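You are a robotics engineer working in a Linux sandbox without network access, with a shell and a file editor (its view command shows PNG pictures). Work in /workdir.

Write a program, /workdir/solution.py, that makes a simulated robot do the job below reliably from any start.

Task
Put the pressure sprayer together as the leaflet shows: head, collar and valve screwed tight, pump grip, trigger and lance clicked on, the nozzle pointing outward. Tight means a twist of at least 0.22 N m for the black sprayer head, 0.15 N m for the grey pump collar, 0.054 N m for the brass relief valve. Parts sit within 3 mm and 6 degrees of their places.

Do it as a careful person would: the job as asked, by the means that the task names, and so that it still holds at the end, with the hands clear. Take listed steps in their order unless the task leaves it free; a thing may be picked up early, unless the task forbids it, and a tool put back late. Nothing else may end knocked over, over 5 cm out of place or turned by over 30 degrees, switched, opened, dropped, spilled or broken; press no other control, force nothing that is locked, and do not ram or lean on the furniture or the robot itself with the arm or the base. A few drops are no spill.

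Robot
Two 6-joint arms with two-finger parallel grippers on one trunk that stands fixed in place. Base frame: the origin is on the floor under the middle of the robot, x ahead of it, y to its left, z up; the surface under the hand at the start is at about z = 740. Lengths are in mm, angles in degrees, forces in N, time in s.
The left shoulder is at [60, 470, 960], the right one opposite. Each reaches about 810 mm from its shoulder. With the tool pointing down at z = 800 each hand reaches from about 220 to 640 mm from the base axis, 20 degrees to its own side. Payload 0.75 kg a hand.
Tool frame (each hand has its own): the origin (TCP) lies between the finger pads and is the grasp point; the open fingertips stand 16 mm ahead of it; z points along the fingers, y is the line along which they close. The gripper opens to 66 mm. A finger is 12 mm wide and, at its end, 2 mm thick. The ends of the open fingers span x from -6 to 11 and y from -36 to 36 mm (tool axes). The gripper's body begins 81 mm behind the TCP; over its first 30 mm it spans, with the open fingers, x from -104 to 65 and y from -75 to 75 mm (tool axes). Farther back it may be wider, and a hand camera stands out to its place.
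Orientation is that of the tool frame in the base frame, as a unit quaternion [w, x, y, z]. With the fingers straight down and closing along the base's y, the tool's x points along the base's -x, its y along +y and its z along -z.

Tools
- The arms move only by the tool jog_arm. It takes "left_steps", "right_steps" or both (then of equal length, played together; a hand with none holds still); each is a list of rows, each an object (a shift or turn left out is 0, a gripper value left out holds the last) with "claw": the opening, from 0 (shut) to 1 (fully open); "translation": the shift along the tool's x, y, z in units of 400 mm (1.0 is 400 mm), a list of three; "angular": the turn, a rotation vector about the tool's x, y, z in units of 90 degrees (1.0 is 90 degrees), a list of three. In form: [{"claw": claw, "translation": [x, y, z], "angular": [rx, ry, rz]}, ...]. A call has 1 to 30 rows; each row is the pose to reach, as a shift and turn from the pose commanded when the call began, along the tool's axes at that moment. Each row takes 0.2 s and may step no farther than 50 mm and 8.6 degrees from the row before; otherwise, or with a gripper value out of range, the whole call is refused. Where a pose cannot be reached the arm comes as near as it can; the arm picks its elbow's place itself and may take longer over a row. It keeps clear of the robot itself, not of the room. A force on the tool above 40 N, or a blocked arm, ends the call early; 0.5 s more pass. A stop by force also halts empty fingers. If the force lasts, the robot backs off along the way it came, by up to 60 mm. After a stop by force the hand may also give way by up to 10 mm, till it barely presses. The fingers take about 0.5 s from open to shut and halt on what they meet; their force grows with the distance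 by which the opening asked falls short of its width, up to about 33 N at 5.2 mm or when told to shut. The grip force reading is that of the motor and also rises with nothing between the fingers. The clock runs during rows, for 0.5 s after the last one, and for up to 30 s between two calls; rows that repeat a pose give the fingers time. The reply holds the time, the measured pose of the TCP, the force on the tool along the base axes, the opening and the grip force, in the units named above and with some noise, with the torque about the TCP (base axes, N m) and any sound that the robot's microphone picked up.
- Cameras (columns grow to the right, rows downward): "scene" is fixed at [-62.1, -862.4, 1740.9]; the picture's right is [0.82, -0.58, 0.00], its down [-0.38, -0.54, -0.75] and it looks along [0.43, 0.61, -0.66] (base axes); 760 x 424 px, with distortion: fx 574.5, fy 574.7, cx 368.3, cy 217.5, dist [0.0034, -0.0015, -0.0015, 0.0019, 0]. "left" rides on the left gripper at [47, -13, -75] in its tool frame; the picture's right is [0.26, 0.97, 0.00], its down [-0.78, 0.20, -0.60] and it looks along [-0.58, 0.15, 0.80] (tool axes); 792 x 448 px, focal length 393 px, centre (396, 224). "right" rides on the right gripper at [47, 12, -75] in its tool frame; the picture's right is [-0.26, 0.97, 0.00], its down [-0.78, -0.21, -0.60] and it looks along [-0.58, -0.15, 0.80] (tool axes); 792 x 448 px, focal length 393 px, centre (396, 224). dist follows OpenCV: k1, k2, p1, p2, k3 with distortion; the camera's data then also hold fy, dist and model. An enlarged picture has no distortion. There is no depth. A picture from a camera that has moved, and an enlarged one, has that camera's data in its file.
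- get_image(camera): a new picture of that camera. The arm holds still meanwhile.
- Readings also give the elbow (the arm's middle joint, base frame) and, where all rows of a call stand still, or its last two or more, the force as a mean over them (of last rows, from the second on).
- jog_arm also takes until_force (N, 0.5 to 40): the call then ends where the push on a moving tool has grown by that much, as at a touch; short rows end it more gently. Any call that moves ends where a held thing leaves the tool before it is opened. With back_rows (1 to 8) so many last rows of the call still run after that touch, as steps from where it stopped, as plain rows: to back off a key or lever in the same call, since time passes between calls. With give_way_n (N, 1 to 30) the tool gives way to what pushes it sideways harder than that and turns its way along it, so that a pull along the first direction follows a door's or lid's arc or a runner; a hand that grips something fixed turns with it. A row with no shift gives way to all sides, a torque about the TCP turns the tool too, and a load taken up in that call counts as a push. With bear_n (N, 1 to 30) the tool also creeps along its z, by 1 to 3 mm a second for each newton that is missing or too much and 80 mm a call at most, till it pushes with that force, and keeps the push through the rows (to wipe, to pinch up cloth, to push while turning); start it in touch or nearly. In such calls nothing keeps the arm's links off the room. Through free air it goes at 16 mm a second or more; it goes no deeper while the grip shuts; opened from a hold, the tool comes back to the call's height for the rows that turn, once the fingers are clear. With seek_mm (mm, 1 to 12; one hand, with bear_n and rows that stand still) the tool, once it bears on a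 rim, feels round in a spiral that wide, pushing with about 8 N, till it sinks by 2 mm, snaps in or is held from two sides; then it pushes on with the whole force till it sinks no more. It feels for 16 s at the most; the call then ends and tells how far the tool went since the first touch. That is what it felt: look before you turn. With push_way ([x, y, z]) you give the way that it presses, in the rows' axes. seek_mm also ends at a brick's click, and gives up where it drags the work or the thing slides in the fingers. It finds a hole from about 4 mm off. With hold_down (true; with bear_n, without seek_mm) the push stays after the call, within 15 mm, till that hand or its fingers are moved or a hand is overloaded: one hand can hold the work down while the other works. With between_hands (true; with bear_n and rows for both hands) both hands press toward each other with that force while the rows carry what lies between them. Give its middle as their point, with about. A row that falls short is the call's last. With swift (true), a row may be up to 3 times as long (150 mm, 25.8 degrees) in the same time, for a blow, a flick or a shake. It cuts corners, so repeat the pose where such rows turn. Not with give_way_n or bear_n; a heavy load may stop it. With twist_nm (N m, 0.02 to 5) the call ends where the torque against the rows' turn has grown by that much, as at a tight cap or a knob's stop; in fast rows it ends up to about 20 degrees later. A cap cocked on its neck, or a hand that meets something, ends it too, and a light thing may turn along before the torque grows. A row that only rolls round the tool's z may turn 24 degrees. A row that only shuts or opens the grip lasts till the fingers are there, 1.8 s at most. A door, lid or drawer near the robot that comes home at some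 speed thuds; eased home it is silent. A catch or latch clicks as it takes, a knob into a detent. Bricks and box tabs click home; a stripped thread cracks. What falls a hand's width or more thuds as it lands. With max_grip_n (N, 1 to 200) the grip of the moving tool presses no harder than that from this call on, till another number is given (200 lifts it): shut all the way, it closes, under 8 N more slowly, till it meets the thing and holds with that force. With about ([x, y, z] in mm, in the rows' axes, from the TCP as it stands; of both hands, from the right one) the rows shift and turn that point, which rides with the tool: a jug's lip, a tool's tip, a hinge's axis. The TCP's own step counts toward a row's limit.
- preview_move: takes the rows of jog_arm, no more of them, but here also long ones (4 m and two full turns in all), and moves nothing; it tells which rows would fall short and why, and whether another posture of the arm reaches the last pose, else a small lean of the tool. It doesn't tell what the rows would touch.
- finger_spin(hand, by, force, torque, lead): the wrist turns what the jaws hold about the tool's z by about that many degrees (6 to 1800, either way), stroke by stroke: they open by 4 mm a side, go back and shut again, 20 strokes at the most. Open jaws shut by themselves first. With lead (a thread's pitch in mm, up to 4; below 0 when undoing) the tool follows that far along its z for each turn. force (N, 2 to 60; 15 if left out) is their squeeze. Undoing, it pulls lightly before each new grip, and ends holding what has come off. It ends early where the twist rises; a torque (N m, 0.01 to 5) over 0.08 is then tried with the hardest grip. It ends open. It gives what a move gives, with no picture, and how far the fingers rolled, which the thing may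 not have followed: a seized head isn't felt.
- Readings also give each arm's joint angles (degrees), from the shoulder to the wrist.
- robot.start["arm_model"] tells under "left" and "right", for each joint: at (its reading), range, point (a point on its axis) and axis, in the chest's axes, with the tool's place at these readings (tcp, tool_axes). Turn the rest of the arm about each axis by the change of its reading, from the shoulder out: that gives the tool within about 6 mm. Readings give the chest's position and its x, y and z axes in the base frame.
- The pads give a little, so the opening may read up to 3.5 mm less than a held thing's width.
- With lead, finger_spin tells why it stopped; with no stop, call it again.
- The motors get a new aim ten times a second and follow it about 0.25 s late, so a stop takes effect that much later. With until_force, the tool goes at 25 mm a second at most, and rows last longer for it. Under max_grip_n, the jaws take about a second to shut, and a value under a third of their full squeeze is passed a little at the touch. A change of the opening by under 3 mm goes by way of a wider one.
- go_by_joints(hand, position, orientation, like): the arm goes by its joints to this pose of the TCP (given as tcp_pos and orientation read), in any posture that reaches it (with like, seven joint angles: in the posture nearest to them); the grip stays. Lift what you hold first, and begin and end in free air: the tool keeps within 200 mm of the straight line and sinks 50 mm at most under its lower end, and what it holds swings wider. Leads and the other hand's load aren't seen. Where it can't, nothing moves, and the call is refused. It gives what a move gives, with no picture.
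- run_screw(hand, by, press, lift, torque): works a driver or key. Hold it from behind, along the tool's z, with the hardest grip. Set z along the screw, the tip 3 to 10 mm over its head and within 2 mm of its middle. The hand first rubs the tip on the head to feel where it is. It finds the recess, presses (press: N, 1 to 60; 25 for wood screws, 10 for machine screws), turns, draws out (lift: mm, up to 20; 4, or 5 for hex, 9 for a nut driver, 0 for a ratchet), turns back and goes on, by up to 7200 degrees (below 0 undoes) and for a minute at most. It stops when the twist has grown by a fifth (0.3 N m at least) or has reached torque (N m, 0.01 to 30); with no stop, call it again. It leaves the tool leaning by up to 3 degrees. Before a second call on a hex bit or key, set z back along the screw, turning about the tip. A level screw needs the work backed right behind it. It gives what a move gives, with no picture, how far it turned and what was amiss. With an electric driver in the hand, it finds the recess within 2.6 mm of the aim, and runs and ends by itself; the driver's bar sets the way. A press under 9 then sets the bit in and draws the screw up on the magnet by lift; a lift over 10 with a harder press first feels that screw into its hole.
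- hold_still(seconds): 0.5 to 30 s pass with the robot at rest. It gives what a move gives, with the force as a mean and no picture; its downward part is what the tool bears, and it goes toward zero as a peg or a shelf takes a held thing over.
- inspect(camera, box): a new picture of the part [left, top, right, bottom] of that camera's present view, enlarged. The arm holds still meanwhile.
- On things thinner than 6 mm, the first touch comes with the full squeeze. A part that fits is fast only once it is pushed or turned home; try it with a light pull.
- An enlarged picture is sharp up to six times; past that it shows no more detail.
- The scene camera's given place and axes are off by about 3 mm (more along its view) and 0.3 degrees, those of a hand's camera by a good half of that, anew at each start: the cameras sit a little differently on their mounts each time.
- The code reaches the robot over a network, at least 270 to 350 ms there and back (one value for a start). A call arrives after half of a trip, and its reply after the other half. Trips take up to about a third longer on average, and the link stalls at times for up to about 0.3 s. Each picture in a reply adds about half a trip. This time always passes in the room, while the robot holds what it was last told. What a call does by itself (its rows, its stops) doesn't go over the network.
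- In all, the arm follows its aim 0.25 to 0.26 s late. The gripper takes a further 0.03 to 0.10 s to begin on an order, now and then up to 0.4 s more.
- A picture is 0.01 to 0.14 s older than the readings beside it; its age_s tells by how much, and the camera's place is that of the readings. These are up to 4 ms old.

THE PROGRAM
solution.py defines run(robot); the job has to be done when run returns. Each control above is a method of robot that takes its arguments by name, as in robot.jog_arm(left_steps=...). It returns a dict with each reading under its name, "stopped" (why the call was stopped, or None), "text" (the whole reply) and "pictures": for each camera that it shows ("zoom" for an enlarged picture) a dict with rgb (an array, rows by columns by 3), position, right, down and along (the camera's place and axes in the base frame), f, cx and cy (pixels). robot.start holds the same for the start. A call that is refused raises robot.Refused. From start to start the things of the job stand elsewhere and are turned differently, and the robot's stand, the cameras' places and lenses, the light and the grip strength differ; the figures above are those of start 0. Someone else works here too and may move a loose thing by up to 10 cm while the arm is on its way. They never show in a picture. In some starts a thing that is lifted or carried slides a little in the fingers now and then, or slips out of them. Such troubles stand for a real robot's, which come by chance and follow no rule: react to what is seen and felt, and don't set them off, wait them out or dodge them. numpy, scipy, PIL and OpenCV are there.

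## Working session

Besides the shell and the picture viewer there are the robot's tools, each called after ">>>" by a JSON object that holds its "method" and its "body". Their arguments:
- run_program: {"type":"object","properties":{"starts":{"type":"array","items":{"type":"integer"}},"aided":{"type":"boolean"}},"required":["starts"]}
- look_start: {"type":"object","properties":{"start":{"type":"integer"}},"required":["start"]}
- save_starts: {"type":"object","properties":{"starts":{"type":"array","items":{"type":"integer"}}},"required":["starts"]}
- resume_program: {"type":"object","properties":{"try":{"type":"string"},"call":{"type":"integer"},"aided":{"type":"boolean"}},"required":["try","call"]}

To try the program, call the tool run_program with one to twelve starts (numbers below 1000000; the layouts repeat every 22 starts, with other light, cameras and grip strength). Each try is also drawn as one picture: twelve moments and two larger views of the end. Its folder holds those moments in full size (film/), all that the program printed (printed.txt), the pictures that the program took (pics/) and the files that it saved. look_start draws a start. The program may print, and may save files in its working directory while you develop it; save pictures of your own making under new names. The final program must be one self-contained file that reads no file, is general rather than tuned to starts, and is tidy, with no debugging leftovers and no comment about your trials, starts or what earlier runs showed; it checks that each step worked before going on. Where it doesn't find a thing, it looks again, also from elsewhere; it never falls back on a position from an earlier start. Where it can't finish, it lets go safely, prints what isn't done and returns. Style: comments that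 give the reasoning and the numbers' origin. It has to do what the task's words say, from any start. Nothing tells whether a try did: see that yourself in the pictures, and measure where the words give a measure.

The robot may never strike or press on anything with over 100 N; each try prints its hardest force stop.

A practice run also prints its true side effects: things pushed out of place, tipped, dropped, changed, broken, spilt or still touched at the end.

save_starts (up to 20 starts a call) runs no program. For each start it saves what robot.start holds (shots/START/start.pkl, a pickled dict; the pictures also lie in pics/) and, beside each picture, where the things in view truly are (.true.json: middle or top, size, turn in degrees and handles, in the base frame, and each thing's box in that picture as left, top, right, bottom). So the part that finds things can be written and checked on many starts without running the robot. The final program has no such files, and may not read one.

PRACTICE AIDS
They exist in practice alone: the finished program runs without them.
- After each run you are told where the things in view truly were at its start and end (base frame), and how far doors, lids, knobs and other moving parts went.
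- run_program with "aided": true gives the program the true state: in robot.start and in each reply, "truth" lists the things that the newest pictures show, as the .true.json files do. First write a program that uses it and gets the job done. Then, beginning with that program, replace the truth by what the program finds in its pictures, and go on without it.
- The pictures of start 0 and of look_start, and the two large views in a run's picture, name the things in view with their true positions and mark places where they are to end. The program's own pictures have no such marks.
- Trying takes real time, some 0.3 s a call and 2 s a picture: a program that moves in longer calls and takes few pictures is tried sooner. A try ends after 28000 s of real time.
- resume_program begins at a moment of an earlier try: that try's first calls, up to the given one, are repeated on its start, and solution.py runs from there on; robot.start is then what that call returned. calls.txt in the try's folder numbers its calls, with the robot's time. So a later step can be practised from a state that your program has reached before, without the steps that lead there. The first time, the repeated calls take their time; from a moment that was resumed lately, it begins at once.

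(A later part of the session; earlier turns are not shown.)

```bash
cd /workdir && cat src/90_job.py
```

```text
# --------------------------------------------------------------------------------------
# The job
# --------------------------------------------------------------------------------------

ATTEMPTS = 6        # for each part


class Job:
    """Goes through the leaflet's steps, and checks each before the next."""

    def __init__(self, robot):
        self.rig, self.world = Rig(robot), World()
        self.pilot = Pilot(self.rig, self.world)
        self.eyes = Eyes(self.rig, self.world, self.pilot)
        self.hands = Hands(self.rig, self.world, self.pilot, self.eyes)
        self.sprayer = Sprayer(self.world, self.eyes)
        self.yaw = 0.0          # how the part in hand is to arrive turned about its axis
        self.clicked = set()

    def run(self):
        self.eyes.survey()
        for part in self.world.parts.values():
            self.do(part)

    def do(self, part):
        for attempt in range(ATTEMPTS):
            try:
                if attempt:
                    self.recover(part, regrasp=attempt % 2 == 0)
                return self.stand_flask() if part is self.sprayer.flask else self.fit_on(part)
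            except Trouble as trouble:
                print(f"{part.name}: {trouble}")
        raise Lost(f"the {part.name} would not go on in {ATTEMPTS} attempts")

    def stand_flask(self):
        """Sets the flask on the table before the board. Only there does an upright hand reach over it."""
        world, flask = self.world, self.sprayer.flask
        spots = carry(world.board.local, list(itertools.product((-240, -255, -270), range(-300, 301, 10), [-BOARD_THICKNESS])))
        near, far = np.sort([norm((spots - arm.shoulder)[:, :2]) for arm in self.rig.arms.values()], axis=0)
        cost = (np.maximum(0, near - 500) / 30 + np.maximum(0, far - 560) / 30 + world.off_board(spots) / 60
                + np.clip(spots[:, 1], 0, 40) / 50      # the right hand has the higher work
                + (np.maximum(0, 160 - world.clearance(spots, [flask])) / 45) ** 3)
        place = shift(*spots[cost.argmin()])
        goals = [shift(z=30) @ place, place]
        if not flask.arm:
            self.yaw = self.hands.take(flask, goals).yaw
            self.hands.lift(flask.arm)
        arm = flask.arm
        self.eyes.look_in_hand(arm)
        self.choose_yaw(arm, goals)
        self.hands.put(arm, place @ spin(self.yaw))
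        self.pilot.watch(self.rig.other(arm), ring(place, 30, [20, 80, 140]), 300, ignore=[flask])
        self.sprayer.locate([self.rig.other(arm), arm])

    def fit_on(self, part):
        step, sprayer = STEPS[part.name], self.sprayer
        if part.arm or not sprayer.holds(part) or not (part.name in THREADS or self.is_home(part)):
            arm = self.bring(part)
            if not sprayer.look_at(part, [self.rig.other(arm), arm]):
                raise Trouble(f"the {part.name} is not seen in its place")
        if part.name in THREADS:
            Screwer(self, part).run()
        if not self.is_home(part):
            raise Trouble(f"the {part.name} is not home")
        sprayer.add(part)

    def is_home(self, part):
        """The task allows 3 mm and 6 degrees; a little is kept for the error of measuring."""
        offset = self.sprayer.offset(part)
        angle = np.degrees(norm(turn_vector(offset[:3, :3]))) if part.name == "lance" else angle_between(offset[:3, 2], UP)
        top = UP * part.skin[:, 2].max() * (part.name != "lance")      # the foot of a tube is out of sight
        return norm(carry(offset, top) - top) < 2.8 and angle < 4.5 and (part in self.clicked or not STEPS[part.name].clicks)

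    def bring(self, part):
        """Takes the part, finds its way in, lowers or clicks it and lets go. Returns the arm."""
        step, sprayer = STEPS[part.name], self.sprayer
        inside = sprayer.holds(part) and part.name != "seal"
        if step.aside and not part.arm and not inside:
            self.face(part)
        goals = self.goals(part)
        if not part.arm and inside:
            self.yaw = heading(sprayer.offset(part)[:3, 0]) * (part.name != "lance")
            self.hands.take(part, [goals[-1] @ spin(self.yaw)], any_yaw=False)
        elif not part.arm:
            self.yaw = self.hands.take(part, goals, any_yaw=part.name != "lance").yaw
            self.hands.lift(part.arm)
        arm, snaps = part.arm, self.rig.link.snaps
        if not inside:
            self.hold_over(arm, goals)
            for height, base in step.mouths:
                (self.hook if part.name == "seal" else self.enter)(arm, height, self.world.parts[base])
        if step.clicks:
            self.click(arm, snaps)
        elif part.name != "seal":
            self.lower(arm, step.rest)
            if not sprayer.holds(part):
                raise Trouble(f"the {part.name} has left its way in")
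        self.hands.release(arm)
        return arm

    def goals(self, part):
        """The part's poses high over its place, and where it is let go."""
        step = STEPS[part.name]
        return [self.sprayer.place(part, height) for height in (step.mouths[0][0] + 35, step.seat + step.rest)]

    def face(self, part):
        """Turns the sprayer if the part's hole is hard to reach as it stands, or would be after a small turn."""
        @functools.cache
        def cost(angle):
            self.sprayer.turn(-angle)
            plans = plan_grasps(self.pilot, part, self.goals(part), part.turned)
            screwing = best_screwing(self.sprayer, part, self.rig.arms.values())[0] if part.name in THREADS else 0
            self.sprayer.turn(angle)
            return min(9, plans[0].cost + screwing) if plans else 9

        def cost_round(angle):
            return np.mean([cost((angle + by) % 360) for by in (-20, 0, 0, 20)])

        if cost_round(0) > 1.8:
            best = min(range(0, 340, 20), key=lambda angle: cost_round(angle) + angle / 1000)
            if cost_round(best) < cost_round(0) - 0.6:
                Screwer(self, self.world.parts["collar"]).turn_sprayer(best)

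    def choose_yaw(self, arm, goals):
        """Keeps the planned yaw if the part, as it now sits in the fingers, can arrive so; else the nearest."""
        part, grasp = arm.load, arriving(arm.load, inverse(arm.load.local))
        room = self.pilot.gauge(arm, arm.width + 8, [part], alone=True)
        for change in sorted(range(-180, 180, 10), key=abs) if part.name != "lance" else [0]:
            joints = [arm.joints_for(goal @ spin(self.yaw + change) @ grasp, 0.5) for goal in goals]
            if all(each is not None for each in joints) and room(joints[-1]) > -2.5:
                self.yaw += change
                return
        raise NoWay(f"the {part.name} can't be brought to its place as it is held")

    def tool_for(self, arm, height, base=None):
        """The tool's pose that has the held part at this height over its seat."""
        return self.sprayer.place(arm.load, height, base) @ spin(self.yaw) @ arriving(arm.load, inverse(arm.load.local))

    def height(self, arm, base=None):
        return arm.load.pose[2, 3] - self.sprayer.frame(base)[2, 3]

    def hold_over(self, arm, goals):
        """Carries the part over its place, has the other hand look from the side, and measures both."""
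        part, watcher = arm.load, self.rig.other(arm)
        mouth = STEPS[part.name].mouths[0][0]
        self.eyes.look_in_hand(arm)
        self.choose_yaw(arm, goals)
        self.pilot.travel(arm, self.tool_for(arm, mouth + 35))
        self.watch_mouth(arm, mouth)
        self.sprayer.locate([watcher, arm])
        self.eyes.look_in_hand(arm, [watcher])

    def watch_mouth(self, arm, height, anew=False):
        """The watching hand looks across the holding hand's line of sight; if `anew`, also across its own last."""
        watcher, mouth = self.rig.other(arm), self.sprayer.place(arm.load, height)
        unlike = [unit((mouth - each.camera_at(each.joints))[:3, 3]) for each in [arm] + [watcher] * anew]
        foot = arm.load.skin[arm.load.skin[:, 2] < 1]
        self.pilot.watch(watcher, ring(mouth, norm(foot).max() + 4, [2, 10, 20]), 220, 20, unlike, [arm.load])

    def measure(self, arm, height, base):
        """Fits the held part and the one that it is to meet in the same two pictures, so that the arms' errors drop out."""
        part, mouth = arm.load, self.sprayer.place(arm.load, height, base)
        points = np.vstack([carry(part.pose, part.skin[part.skin[:, 2] < 80]), ring(mouth, 25, [-20])])
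        views = self.eyes.views([arm, self.rig.other(arm)], points)
        doubts = {part: doubt(part, 2, 1.5), base: doubt(base, 1.5 if base.name == "rod" else 0, [1.5, 1.5, 1], 1.5)}
        if part not in self.eyes.fit(views, doubts):
            self.eyes.look_in_hand(arm, [self.rig.other(arm)])
        if base is self.sprayer.anchor:
            self.sprayer.align()

    def enter(self, arm, mouth, base):
        """Centres the part just over a mouth and sinks it; if it lands on the rim, lifts it and tries again."""
        part, step = arm.load, STEPS[arm.load.name]
        for attempt in range(6):
            if abs(self.height(arm, base) - mouth - 3) > 3 or attempt:
                self.pilot.glide(arm, self.tool_for(arm, mouth + 5, base))
                if attempt % 2 and (attempt > 1 or step.depth > 3):
                    self.watch_mouth(arm, mouth, anew=True)
            self.measure(arm, mouth, base)
            arm.settle(self.tool_for(arm, mouth + 2, base), spread(1.8, np.array([step.play, step.play, 1.8])),
                       part.local[:3, 3], tries=25)
            goal = mouth - step.depth
            for _ in range(int((self.height(arm, base) - goal + 3) / 2.5) + 1):
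                arm.sink(2.5)
                if self.height(arm, base) < goal:
                    break
            self.measure(arm, mouth, base)
            if self.height(arm, base) < goal + 1 and norm((part.pose - self.sprayer.place(part, mouth, base))[:2, 3]) < 3:
                return
        raise Trouble(f"the {part.name} keeps landing on the {base.name}")

    def hook(self, arm, mouth, strainer):
        """A finger is inside the seal, so it can't be lowered flat. Its far side is dipped over the
        strainer's collar and drawn up to it; let go, the near side falls into place."""
        seal = arm.load
        for beyond, rise, play in ((3, 8, 2.0), (2.5, -0.5, 1.1), (0.2, -1, 0.7)):
            for attempt in range(3):
                away = (self.sprayer.frame() @ spin(self.yaw))[:3, :3] @ far_side(inverse(seal.local))
                target, middle = shift(*away * beyond) @ self.tool_for(arm, mouth + rise, strainer), seal.local[:3, 3]
                tolerance = spread(3, play * np.array([1, 1, 1.6]))
                if attempt == 0:
                    self.pilot.glide(arm, target)
                elif norm(arm.miss(target, middle, arm.joints) / tolerance) < 1.4:
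                    break
                arm.settle(target, tolerance, middle, tries=12)
                self.measure(arm, mouth, strainer)

    def lower(self, arm, above_seat):
        """Leads the part down its axis until it is there or stops."""
        goal = STEPS[arm.load.name].seat + above_seat
        for _ in range(8):
            before = self.height(arm)
            if before < goal + 1.5:
                break
            self.pilot.glide(arm, self.tool_for(arm, max(before - 25, goal)), pace=0.2)
            if before - self.height(arm) < 0.3 * min(25, before - goal):
                break

    def click(self, arm, snaps):
        """Presses harder and harder until the catch is heard; it takes at about 7 N."""
        part = arm.load
        self.lower(arm, 2)
        joints = arm.joints
        for force in (5, 9, 13, 18, 24):
            arm.follow([arm.pressing(joints, push(self.sprayer, part, force))], 0.15, rest=2)
            if self.rig.link.snaps > snaps:
                self.clicked.add(part)
                break

    def recover(self, part, regrasp):
        """After trouble: frees the hands and finds out where the part is."""
        sprayer = self.sprayer
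        self.rig.link.call("hold_still", seconds=1.5)       # what fell comes to rest
        for arm in self.rig.arms.values():
            arm.relax()
            if arm.load and arm.width < 1.0:
                part.local, part.arm, arm.load = part.pose, None, None
            if not arm.load:
                Hands.open(arm, max(arm.opening, arm.width + 9))
                if self.pilot.gauge(arm, FULL_OPENING, alone=True)(arm.joints) < 15:
                    self.pilot.back_off(arm)
            elif part is not sprayer.flask and sprayer.holds(part):
                self.hands.release(arm)
            elif self.pilot.gauge(arm, alone=True)(arm.joints) < 15:
                self.hands.lift(arm)
            arm.go(arm.joints - SAG)
        if part.arm and part is not sprayer.flask:
            self.pilot.watch(self.rig.other(part.arm), sprayer.outline(), 330, ignore=[sprayer.flask, *sprayer.fitted])
            sprayer.locate([self.rig.other(part.arm), part.arm])
        if part.arm and regrasp:
            self.hands.put_aside(part.arm)
        elif not part.arm and not (self.is_on_sprayer(part) or part.local is not None and self.eyes.confirm(part)):
            self.eyes.seek(part, None if part.local is None else part.centre)

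    def is_on_sprayer(self, part):
        """If the part was last known near its seat, both hands look for it there."""
        sprayer, (left, right) = self.sprayer, self.rig.arms.values()
        if part is sprayer.flask or part.local is None or norm(sprayer.offset(part)[:2, 3]) > 25:
            return False
        mouth = sprayer.place(part, STEPS[part.name].mouths[-1][0])
        self.pilot.watch(left, ring(mouth, 20, [0, 15]), 260, ignore=[part])
        self.pilot.watch(right, ring(mouth, 20, [0, 15]), 260, unlike=[unit((mouth - left.tool)[:3, 3])], ignore=[part])
        sprayer.locate([left, right])
        return sprayer.look_at(part, [left, right])

    def finish(self):
        """Lets go safely and takes the hands clear."""
        for arm in self.rig.arms.values():
            with contextlib.suppress(Trouble):
                arm.relax()
                if arm.load and arm.load is not self.sprayer.flask and self.sprayer.holds(arm.load):
                    self.hands.release(arm)
                elif arm.load:
                    self.hands.lift(arm)
                    self.hands.put_aside(arm)
                elif self.world.board.local is not None and self.pilot.gauge(arm, alone=True)(arm.joints) < 10:
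                    Hands.open(arm, max(arm.opening, arm.width + 9))
                    self.pilot.back_off(arm)
        for arm in self.rig.arms.values():
            with contextlib.suppress(Trouble):
                if self.world.board.local is not None:
                    self.pilot.park(arm)


def run(robot):
    job = Job(robot)
    try:
        job.run()
        print("The sprayer is put together.")
    except (Trouble, Lost) as reason:
        missing = [name for name in STEPS if job.world.parts[name] not in job.sprayer.fitted]
        print(f"Stopped, because {reason}. Not done: {', '.join(missing)}.")
    job.finish()
```

```bash
cd /workdir && cat src/10_geometry.py src/25_parts.py src/30_arm.py
```

```text
"""Puts the pressure sprayer together."""
import contextlib
import functools
import itertools

import cv2
import numpy as np
from scipy.spatial import ConvexHull
from scipy.spatial.transform import Rotation

TABLE_Z, BOARD_THICKNESS = 740.0, 9.0
UP = np.array([0.0, 0.0, 1.0])
SIDES = ("left", "right")


class Trouble(Exception):
    """A step did not work; the message says what was seen or felt."""


class NoWay(Trouble):
    """A move was not begun, because it is out of reach or something is in the way."""


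class Lost(Exception):
    """The job can't be finished."""


# --------------------------------------------------------------------------------------
# Poses: 4 x 4 matrices in mm. A twist is a rotation vector (rad) and a shift (mm).
# --------------------------------------------------------------------------------------

def pose(rotation=None, position=(0, 0, 0)):
    result = np.eye(4)
    if rotation is not None:
        result[:3, :3] = rotation
    result[:3, 3] = position
    return result


def shift(x=0.0, y=0.0, z=0.0):
    return pose(position=(x, y, z))


def inverse(frame):
    return pose(frame[:3, :3].T, -frame[:3, :3].T @ frame[:3, 3])


def carry(frame, points):
    """Points given in a frame, expressed in that frame's parent."""
    return np.asarray(points, float) @ frame[:3, :3].T + frame[:3, 3]


def turn(vector):
    return Rotation.from_rotvec(vector).as_matrix()


def turn_vector(rotation):
    return Rotation.from_matrix(rotation).as_rotvec()


def turn_x(angle):
    c, s = np.cos(angle), np.sin(angle)
    return np.array([[1, 0, 0], [0, c, -s], [0, s, c]])


def turn_y(angle):
    c, s = np.cos(angle), np.sin(angle)
    return np.array([[c, 0, s], [0, 1, 0], [-s, 0, c]])


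def turn_z(angle):
    c, s = np.cos(angle), np.sin(angle)
    return np.array([[c, -s, 0], [s, c, 0], [0, 0, 1]])


def spin(degrees):
    return pose(turn_z(np.radians(degrees)))


def twist_pose(twist):
    return pose(turn(twist[:3]), twist[3:6])


def pose_twist(frame):
    return np.r_[turn_vector(frame[:3, :3]), frame[:3, 3]]


def spread(degrees, mm):
    """Standard deviations of a twist; each argument is one number or one for each axis."""
    return np.r_[np.radians(degrees) * np.ones(3), mm * np.ones(3)]


def norm(vectors):
    return np.linalg.norm(vectors, axis=-1)


def unit(vectors):
    return vectors / np.maximum(norm(vectors), 1e-12)[..., None]


def wrap(degrees):
    return (degrees + 180) % 360 - 180


def angle_between(a, b):
    return np.degrees(np.arccos(np.clip(np.dot(a, b), -1, 1)))


def swing(a, b):
    """The smallest rotation that takes the unit vector a to b."""
    axis = np.cross(a, b)
    if norm(axis) < 1e-9:
        axis = np.cross(a, np.roll(a, 1) + [0.3, 0.2, 0.1])
    return turn(unit(axis) * np.radians(angle_between(a, b)))


def heading(vector):
    return np.degrees(np.arctan2(vector[1], vector[0]))


def blend(a, b, share):
    rotation = a[:3, :3] @ turn(share * turn_vector(a[:3, :3].T @ b[:3, :3]))
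    return pose(rotation, a[:3, 3] + share * (b[:3, 3] - a[:3, 3]))


def tool_axes(azimuth, pitch, roll=0.0):
    """The tool heads along `azimuth`, `pitch` below level; at roll 0 its camera hangs below."""
    azimuth, pitch, roll = np.radians([azimuth, pitch, roll])
    return turn_z(azimuth) @ turn_y(pitch + np.pi / 2) @ turn_z(roll)


def nearest_point(origins, directions):
    """The point closest to several rays, and how well the rays cross (0 = parallel)."""
    across = np.eye(3) - directions[:, :, None] * directions[:, None, :]
    total = across.sum(0) + 1e-9 * np.eye(3)
    point = np.linalg.solve(total, np.einsum("nij,nj->i", across, origins))
    return point, np.linalg.eigvalsh(total)[0]


# --------------------------------------------------------------------------------------
# The things on the table
# --------------------------------------------------------------------------------------

class Thing:
    """A rigid thing. `local` is its pose in the base frame or, while an arm holds it, in the tool's."""

    def __init__(self, name, shape, colour=None, turned=True):
        self.name, self.shape, self.colour = name, shape, colour
        self.turned = turned        # looks the same all round its axis
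        self.local = self.arm = None
        self.skin = shape.surface(6.0)
        self.middle = (self.skin.min(0) + self.skin.max(0)) / 2
        self.radius = norm(self.skin - self.middle).max()

    @property
    def pose(self):
        return self.local if self.arm is None else self.arm.tool @ self.local

    @property
    def centre(self):
        return carry(self.pose, self.middle)

    def pose_in(self, view):
        return self.local if self.arm is None else view.tools[self.arm.side] @ self.local

    def probes(self):
        """Some points in the thing, and some in the air close round it."""
        points = np.random.default_rng(0).uniform(self.skin.min(0) - 10, self.skin.max(0) + 10, (4000, 3))
        around = Hull(self.skin).distance(points)
        return points[self.shape.distance(points) < 0][:150], points[(around > 3) & (around < 10)][:150]

    @functools.cache
    def rests(self, steadiness):
        """The poses in which the thing rests on z = 0, with its middle over the origin, and to which
        it comes back when it is tilted by `steadiness` degrees."""
        most = 90 if self.name == "seal" else 180       # the seal is alike on both sides
        tilts = [turn_x(np.radians(tilt)) @ turn_z(np.radians(roll)) for tilt in range(0, most + 1, 2)
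                 for roll in ([0] if self.turned or tilt % 180 == 0 else range(0, 360, 5))]
        ups = np.array(tilts)[:, 2]
        grid = np.array(list(itertools.product(*np.linspace(self.skin.min(0), self.skin.max(0), 30).T)))
        mass_centre = grid[self.shape.distance(grid) < 0].mean(0)
        heights = ((mass_centre - self.skin[ConvexHull(self.skin).vertices]) @ ups.T).max(0)
        frames = [spin(yaw) @ pose(tilt) @ shift(*-self.middle) for tilt, height in zip(tilts, heights)
                  if height <= heights[ups @ tilt[2] > np.cos(np.radians(steadiness + 0.1))].min()
                  for yaw in ([0] if self.turned and abs(tilt[2, 2]) > 0.99 else range(0, 360, 15))]
        return [shift(z=-carry(frame, self.skin)[:, 2].min()) @ frame for frame in frames]


def cup(x, y, radius, height, bore):
    outline = (0, 0), (radius, 0), (radius, height), (bore, height), (bore, 0.1), (0, 0.1)
    return Placed(Lathe(*outline), shift(x, y))


FLASK_BODY = (0, 0), (52, 0), (52, 9.8), (51.8, 9.8), (51.8, 16.7), (39.3, 64), (26.9, 106), (26.9, 128), (21.2, 133)
# Where the handle and the short arm of the head have their holes (x), and their top (z).
VALVE_HOLE, TRIGGER_HOLE, LANCE_HOLE, DECK = -40.3, -70.3, 40.8, 46.0


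def make_parts():
    """The parts in the leaflet's order. Sizes were measured in enlarged pictures; each frame
    stands at the part's foot with z along its axis, x towards the lance's side."""
    nozzle = Placed(Lathe((0, 0), (5.6, 0), (6.5, 10), (2.7, 18), (0, 18)), pose(turn_y(np.radians(76)), (40, 0, 65.7)))
    bends = [(0, 0, 35), (0, 0, 48.4), (3.2, 0, 54.6), (8.8, 0, 57.5), (40.5, 0, 65.9)]
    return [
        Thing("flask", colour="teal", shape=Lathe(*FLASK_BODY, (21.2, 149), (20.4, 150), (18.3, 150), (18.3, 10), (0, 10))),
        Thing("strainer", colour="pale", shape=Lathe(
            (0, 0), (16.8, 0), (16.8, 85), (21, 85), (21, 88), (16, 88), (16, 94.5), (15, 96), (14, 96), (14, 3), (0, 3))),
        Thing("seal", colour="red", shape=Lathe((17.2, 0), (21.2, 0), (21.2, 4.2), (17.2, 4.2))),
        Thing("head", colour="black", turned=False, shape=Union(
            Lathe((22, 0), (26.4, 0), (26.4, 19), (26, 21), (26, 43.5), (21.9, 50), (16.5, 50), (16.5, 60.5),
                  (14, 62), (14, 28), (22, 28)),
            block((-87.6, -24), (-9.3, 9.3), (28.3, DECK), 2), block((24, 51.8), (-9.3, 9.3), (26.3, DECK), 2),
            block((-87.3, -76.3), (-8.7, 8.7), (4.5, 33), 2),
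            Mouth((VALVE_HOLE, 0, DECK), 4.1), Mouth((TRIGGER_HOLE, 0, DECK), 4.1), Mouth((LANCE_HOLE, 0, DECK), 4.9))),
        Thing("barrel", colour="yellow", shape=Lathe(
            (0, 0), (10.4, 0), (12.6, 3), (12.6, 115), (16.1, 115), (16.1, 118), (11, 118), (11, 4), (0, 4))),
        Thing("rod", colour="pale", shape=Lathe(
            (0, 0), (8, 0), (10, 4), (10, 12.5), (4, 16), (4, 140.5), (3, 142), (0, 142))),
        Thing("collar", colour="pale", shape=Lathe(
            (17.5, 0), (21.2, 0), (21.2, 14.8), (20.2, 17), (4.5, 17), (4.5, 14), (17.5, 14))),
        Thing("grip", colour="yellow", shape=Lathe(
            (4.3, 0), (9, 0), (9, 10.5), (19, 15.6), (19, 25.3), (14.3, 30), (0, 30), (0, 12), (4.3, 12))),
        Thing("valve", colour="yellow", shape=Lathe(
            (0, 0), (2.7, 0), (3.7, 1), (3.7, 9), (7.9, 9), (7.9, 22.4), (7, 25), (3, 25), (3, 28), (0, 28))),
        Thing("trigger", colour="red", shape=Lathe(
            (0, 0), (2.6, 0), (3.6, 1), (3.6, 9), (9.2, 9), (10.3, 11), (10.3, 20), (7.8, 23), (0, 23))),
        Thing("lance", colour="yellow", turned=False, shape=Union(
            Lathe((0, 0), (3.5, 0), (4.5, 1), (4.5, 14), (7.8, 14), (7.8, 33.7), (4.8, 36), (0, 36)),
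            nozzle, *[tube(start, end, 3.1) for start, end in zip(bends, bends[1:])])),
    ]


# The three parts that come in holders of the board, in its frame.
HOLDERS = {"seal": shift(-90, 230, 8), "rod": shift(-90, -130, 0), "lance": shift(20, -300, 2) @ spin(-90)}


def make_fixtures():
    """What belongs to the board, in the frame of the middle of its top (x away from the robot)."""
    return [
        Thing("board", block((-160, 160), (-420, 420), (-BOARD_THICKNESS, 0)), turned=False),
        Thing("rails", Union(*[block((-115, -65), (y - 3, y + 3), (0, 8)) for y in (219, 241)])),
        Thing("barrel cup", cup(-60, 330, 19, 23, 13.5)), Thing("rod cup", cup(-90, -130, 17.3, 21, 11.2)),
        Thing("valve cup", cup(20, -140, 11.5, 10, 5)), Thing("trigger cup", cup(20, -220, 11.5, 10, 5)),
        Thing("lance cup", Union(cup(20, -300, 12, 16, 5.5), block((9, 31), (-338.5, -329.5), (0, 62)))),
        Thing("leaflet", loft((-9, 172, 400, -395, 55), (260, 340, 400, -395, 55))),
    ]


# --------------------------------------------------------------------------------------
# The arms
# --------------------------------------------------------------------------------------

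# Link lengths as robot.start["arm_model"] gives them; the upper arm is 300 long with a 60 crank.
UPPER_ARM, CRANK, FOREARM, HAND = np.hypot(300, 60), np.arctan2(60, 300), 300.0, 200.0
FULL_OPENING = 66.0
ROW_MM, ROW_DEGREES, ROWS_PER_CALL = 45.0, 8.0, 30      # a little inside jog_arm's limits
STICTION = np.radians([0.3, 0.6, 0.5, 0.1, 0.1, 0.15])  # how far a joint's aim must lead before it moves
SAG = np.radians([0, 1.0, 0.5, 0, 0, 0])                # how far the joints hang below their aim
STIFFNESS = np.degrees([750, 4600, 4000, 1300, 650, 500])       # N mm a radian, from torque against lead
PADS = (0.0, 0.0, 10.0)                                 # where the fingers hold, in the tool frame

# The hand in the tool frame, measured in pictures taken by the other hand. A finger's y counts
# from its tip's inner face.
FINGER = Union(loft((16, 0, 10.5, 0, 2), (0, -7, 13, 1, 9), (-33, -21, 19, 3.4, 22), (-50, -29, 20, 4.6, 28),
                    (-73, -21, 21, 6, 28)),
               loft((-36, 0, 21, 3.6, 23), (-44, 0, 27, 4.2, 26), (-54, 0, 28, 5, 28), (-66, 0, 21, 6, 28)))
PALM = Union(block((-40, 30), (-77, 77), (-100, -73)), block((-40, 30), (-40, 40), (-230, -100)),
             block((-115, -40), (-30, 30), (-138, -90)), block((30, 65), (-28, 28), (-100, -68)))
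LIMB = block((-30, 30), (-35, 35), (-20, 320))
FINGER_SKIN, PALM_SKIN = FINGER.surface(20), PALM.surface(40)


def finger_frames(width):
    return [np.diag([1.0, side, 1, 1]) @ shift(y=width / 2) for side in (1, -1)]


def hand_skin(width):
    return np.vstack([PALM_SKIN] + [carry(frame, FINGER_SKIN) for frame in finger_frames(width)])


class Link:
    """Passes calls to the robot, keeps the newest readings and counts the snaps that were heard."""

    def __init__(self, robot):
        self.robot = robot
        self.readings = robot.start
        self.snaps = 0

    def call(self, name, **arguments):
        try:
            reply = getattr(self.robot, name)(**arguments)
        except self.robot.Refused as refusal:
            raise NoWay(f"{name} was refused: {refusal}") from refusal
        if "left_tcp_pos" in reply:
            self.readings = reply
        self.snaps += any(sound in reply["text"].partition("heard:")[2] for sound in ("snap", "click"))
        return reply


class Arm:
    """One arm. `joints` are always the motors' angles; poses are true ones unless named read.

    What is read differs from the truth by `errors`: an offset in each joint, a twist of the
    camera on its mount and a twist of the arm's foot. They are measured at every start.
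    """

    def __init__(self, link, side):
        self.link, self.side = link, side
        start = link.readings
        model = start["arm_model"][side]
        self.shoulder = np.add(model["point"][1], start["chest position"])
        self.limits = np.radians(np.delete(model["range"], 2, axis=0))
        self.errors = np.zeros(18)
        self.opening = FULL_OPENING
        self.slack = np.zeros(6)                # where each joint's aim lies in its friction band
        self.load = None                        # the part held
        axes = Rotation.from_matrix(np.transpose(model["tool_axes"])).as_matrix()
        self.aim = pose(axes, start[side + "_tcp_pos"])     # rows count from this commanded pose
        # The camera's mount as the task gives it; the two hands mirror each other.
        mirror = 1 if side == "left" else -1
        right, along = unit(np.array([[0.255 * mirror, 0.967, 0], [-0.576, 0.152 * mirror, 0.803]]))
        axes = Rotation.from_matrix(np.c_[right, np.cross(along, right), along]).as_matrix()
        self.mount = pose(axes, [47.07, -12.42 * mirror, -75.44])
        # A picture's camera data differ from the tool's reading by a steady bias.
        given, read = camera_frame(start["pictures"][side]), self.aim @ self.mount
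        self.picture_bias = (read[:3, :3] @ given[:3, :3].T, read[:3, 3] - given[:3, 3])

    def chain(self, joints):
        """Elbow, wrist and tool pose of the ideal arm."""
        waist = turn_z(joints[0])
        elbow = self.shoulder + waist @ turn_y(joints[1] + CRANK)[:, 2] * UPPER_ARM
        forearm = waist @ turn_y(joints[1] + joints[2] - np.pi / 2)
        wrist = elbow + forearm[:, 0] * FOREARM
        axes = forearm @ turn_x(joints[3]) @ turn_y(joints[4] + np.pi / 2) @ turn_z(joints[5])
        return elbow, wrist, pose(axes, wrist + axes[:, 2] * HAND)

    def solve(self, tool):
        """The ideal arm's joints for a tool pose (elbow up), or None beyond its reach."""
        wrist = tool[:3, 3] - tool[:3, 2] * HAND - self.shoulder
        span = norm(wrist)
        if not 100 < span < UPPER_ARM + FOREARM:
            return None
        rise = np.arcsin(wrist[2] / span)
        upper = np.arccos((UPPER_ARM ** 2 + span ** 2 - FOREARM ** 2) / (2 * UPPER_ARM * span))
        lower = np.arccos((FOREARM ** 2 + span ** 2 - UPPER_ARM ** 2) / (2 * FOREARM * span))
        waist, shoulder = np.arctan2(wrist[1], wrist[0]), np.pi / 2 - rise - upper - CRANK
        m = (turn_z(waist) @ turn_y(lower - rise)).T @ tool[:3, :3]
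        return np.array([waist, shoulder, upper + lower + CRANK, np.arctan2(m[1, 2], -m[2, 2]),
                         np.arccos(np.clip(m[0, 2], -1, 1)), np.arctan2(m[0, 1], -m[0, 0])])

    def foot(self, errors):
        return shift(*self.shoulder) @ twist_pose(errors[12:]) @ shift(*-self.shoulder)

    def tool_at(self, joints, errors=None):
        errors = self.errors if errors is None else errors
        return self.foot(errors) @ self.chain(joints + errors[:6])[2]

    def camera_at(self, joints, errors=None):
        errors = self.errors if errors is None else errors
        return self.tool_at(joints, errors) @ self.mount @ twist_pose(errors[6:12])

    def fingers(self, joints, width):
        """The fingers as a solid in the base frame."""
        tool = self.tool_at(joints)
        return Union(*[Placed(FINGER, tool @ frame) for frame in finger_frames(width)])

    def bulk(self, joints):
        """The rest of the arm."""
        elbow, wrist, _ = self.chain(joints + self.errors[:6])
        return Union(Placed(PALM, self.tool_at(joints)), *[Placed(LIMB, pose(swing(UP, unit(end - start)), start))
                                                           for start, end in ((self.shoulder, elbow), (elbow, wrist))])

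    def body(self, joints, width):
        return Union(self.fingers(joints, width), self.bulk(joints))

    def joints_for(self, tool, spare=0.0):
        """Joints for a true tool pose, or None if it is out of reach.

        `spare` (degrees) is kept from the limits, the stretched elbow and the straight wrist.
        """
        joints = self.solve(inverse(self.foot(self.errors)) @ tool)
        if joints is None:
            return None
        joints = joints - self.errors[:6]
        low, high = self.limits.T + np.radians(2 + spare) * np.array([[1], [-1]])
        low[2], low[4] = CRANK + np.radians(8 + 2.5 * spare), np.radians(9 + 2 * spare)
        high[1] = self.limits[1, 1] - np.radians(0.7 + 0.3 * spare)      # the farthest parts need all of the shoulder
        return joints if np.all((low < joints) & (joints < high)) else None

    def reading(self, name):
        return self.link.readings[f"{self.side}_{name}"]

    def read_pose(self):
        """The quaternion is rounded to a tenth of a degree, so the joint angles refine it."""
        signs = [-1, 1, 1, -1, 1, -1] if self.side == "left" else 1
        by_joints = self.chain(np.radians(np.delete(self.reading("joint angles"), 2)) * signs)[2]
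        by_quaternion = pose(Rotation.from_quat(np.roll(self.reading("orientation"), -1)).as_matrix())
        return pose(blend(by_joints, by_quaternion, 0.5)[:3, :3], self.reading("tcp_pos"))

    @property
    def joints(self):
        return self.solve(self.read_pose())

    @property
    def tool(self):
        return self.tool_at(self.joints)

    @property
    def width(self):
        return self.reading("grip_width")

    def picture_joints(self, picture):
        given = camera_frame(picture)
        read = pose(self.picture_bias[0] @ given[:3, :3], given[:3, 3] + self.picture_bias[1])
        return self.solve(read @ inverse(self.mount))

    def go(self, joints):
        """One move by the robot's own planner. It leaves the commanded pose exactly known."""
        aim = self.chain(joints)[2]
        self.link.call("go_by_joints", hand=self.side, position=aim[:3, 3].tolist(), like=self.reading("joint angles"),
                       orientation=np.roll(Rotation.from_matrix(aim[:3, :3]).as_quat(), 1).tolist())
        self.aim, self.slack = aim, np.zeros(6)

    def send(self, aims, openings=None, **options):
        """Commands these read poses, one row each."""
        rows = list(zip(aims, openings or itertools.repeat(self.opening)))
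        for first in range(0, len(rows), ROWS_PER_CALL):
            batch, steps = rows[first:first + ROWS_PER_CALL], []
            for aim, opening in batch:
                twist = pose_twist(inverse(self.aim) @ aim)
                steps.append({"angular": (twist[:3] / (np.pi / 2)).tolist(), "translation": (twist[3:] / 400).tolist(),
                              "claw": float(opening / FULL_OPENING)})
            reply = self.link.call("jog_arm", **{self.side + "_steps": steps}, **options)
            self.aim, self.opening = batch[-1]
            if reply["stopped"]:
                self.aim, self.slack = self.read_pose(), np.zeros(6)
                raise Trouble(f"the {self.side} arm was {reply['stopped']}")
            if "out of reach" in reply["text"]:     # the call ended at some row, so the aim is unknown
                self.aim = self.read_pose()
                self.go(self.joints - SAG)
                raise Trouble(f"the {self.side} arm fell short of a pose")

    def follow(self, waypoints, pace=1.0, rest=0):
        """Leads the aim through joint waypoints at `pace` times the top speed, then rests some rows."""
        aims, previous = [self.aim], self.solve(self.aim)
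        for joints in waypoints:
            count = 1
            while True:
                steps = [aims[-1]] + [self.chain(previous + (joints - previous) * (i + 1) / count)[2]
                                      for i in range(count)]
                twists = np.array([pose_twist(inverse(a) @ b) for a, b in zip(steps, steps[1:])])
                excess = max(norm(twists[:, 3:]).max() / ROW_MM,
                             np.degrees(norm(twists[:, :3]).max()) / ROW_DEGREES) / pace
                if excess <= 1:
                    break
                count = int(np.ceil(count * excess))
            aims += steps[1:]
            self.slack, previous = np.clip(self.slack + joints - previous, -STICTION, STICTION), joints
        self.send(aims[1:] + aims[-1:] * rest)

    def nudge(self, change):
        """Turns the joints by `change`; the aim of one that reverses first crosses its friction band."""
        take_up = np.where(change == 0, 0, np.sign(change) * STICTION - self.slack)
        begun = self.solve(self.aim) + take_up
        small = abs(change).max() < np.radians(1)
        self.follow([begun + change] if small else [begun, begun + change], 0.3, rest=1)

    def miss(self, target, point, joints):
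        """The twist (base axes) that would bring this point of the tool to where `target` has it."""
        tool = self.tool_at(joints)
        return np.r_[turn_vector(target[:3, :3] @ tool[:3, :3].T), carry(target, point) - carry(tool, point)]

    def step_towards(self, target, point, tolerance):
        """Each joint that moves adds scatter, so this takes as few as will do, the wrist's first."""
        joints = self.joints
        miss = self.miss(target, point, joints) / tolerance
        slopes = np.transpose([miss - self.miss(target, point, joints + step) / tolerance for step in 1e-4 * np.eye(6)]) / 1e-4
        for used in ([3], [4], [1], [3, 4], [1, 4], [3, 4, 5], [1, 3, 4, 5], [0, 1, 3, 4, 5], [1, 2, 3, 4, 5], [0, 1, 2, 3, 4, 5]):
            change = np.zeros(6)
            change[used] = np.linalg.lstsq(slopes[:, used], miss, rcond=None)[0]
            if norm(miss - slopes @ change) < 0.6:
                break
        return change

    def settle(self, target, tolerance, point=PADS, tries=8):
        """Tries to bring a point of the tool within `tolerance` (a spread) of the target.

        The joints stick and slip, so each try lands some 0.9 mm off at random.
        """
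        for _ in range(tries):
            left = norm(self.miss(target, point, self.joints) / tolerance)
            if left < 1:
                break
            self.nudge(self.step_towards(target, point, tolerance) * (1.0 if left > 8 else 0.7))

    def sink(self, depth):
        """Lowers the tool by the shoulder alone, which shakes the other joints least."""
        self.nudge(np.eye(6)[1] * depth / norm((self.tool[:3, 3] - self.shoulder)[:2]))

    def set_fingers(self, opening, rows=2, **options):
        self.opening = float(np.clip(opening, 0, FULL_OPENING))
        self.send([self.aim] * rows, **options)

    def pressing(self, joints, force):
        """The aim at which the arm, held up at these joints, pushes with this force at its pads.

        The force readings are lost in the joints' friction, but the joints are good springs.
        """
        pads = np.array([carry(self.tool_at(joints + step), PADS) for step in 1e-4 * np.eye(7, 6)])
        lead = (pads[:6] - pads[6]) / 1e-4 @ force / STIFFNESS
        return joints - SAG + lead + np.clip(lead, -STICTION, STICTION)

    def relax(self):
        """Takes the aim to where the arm stands, so that it pushes on nothing."""
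        self.follow([self.joints - SAG], 0.3)
        self.slack = np.zeros(6)
```

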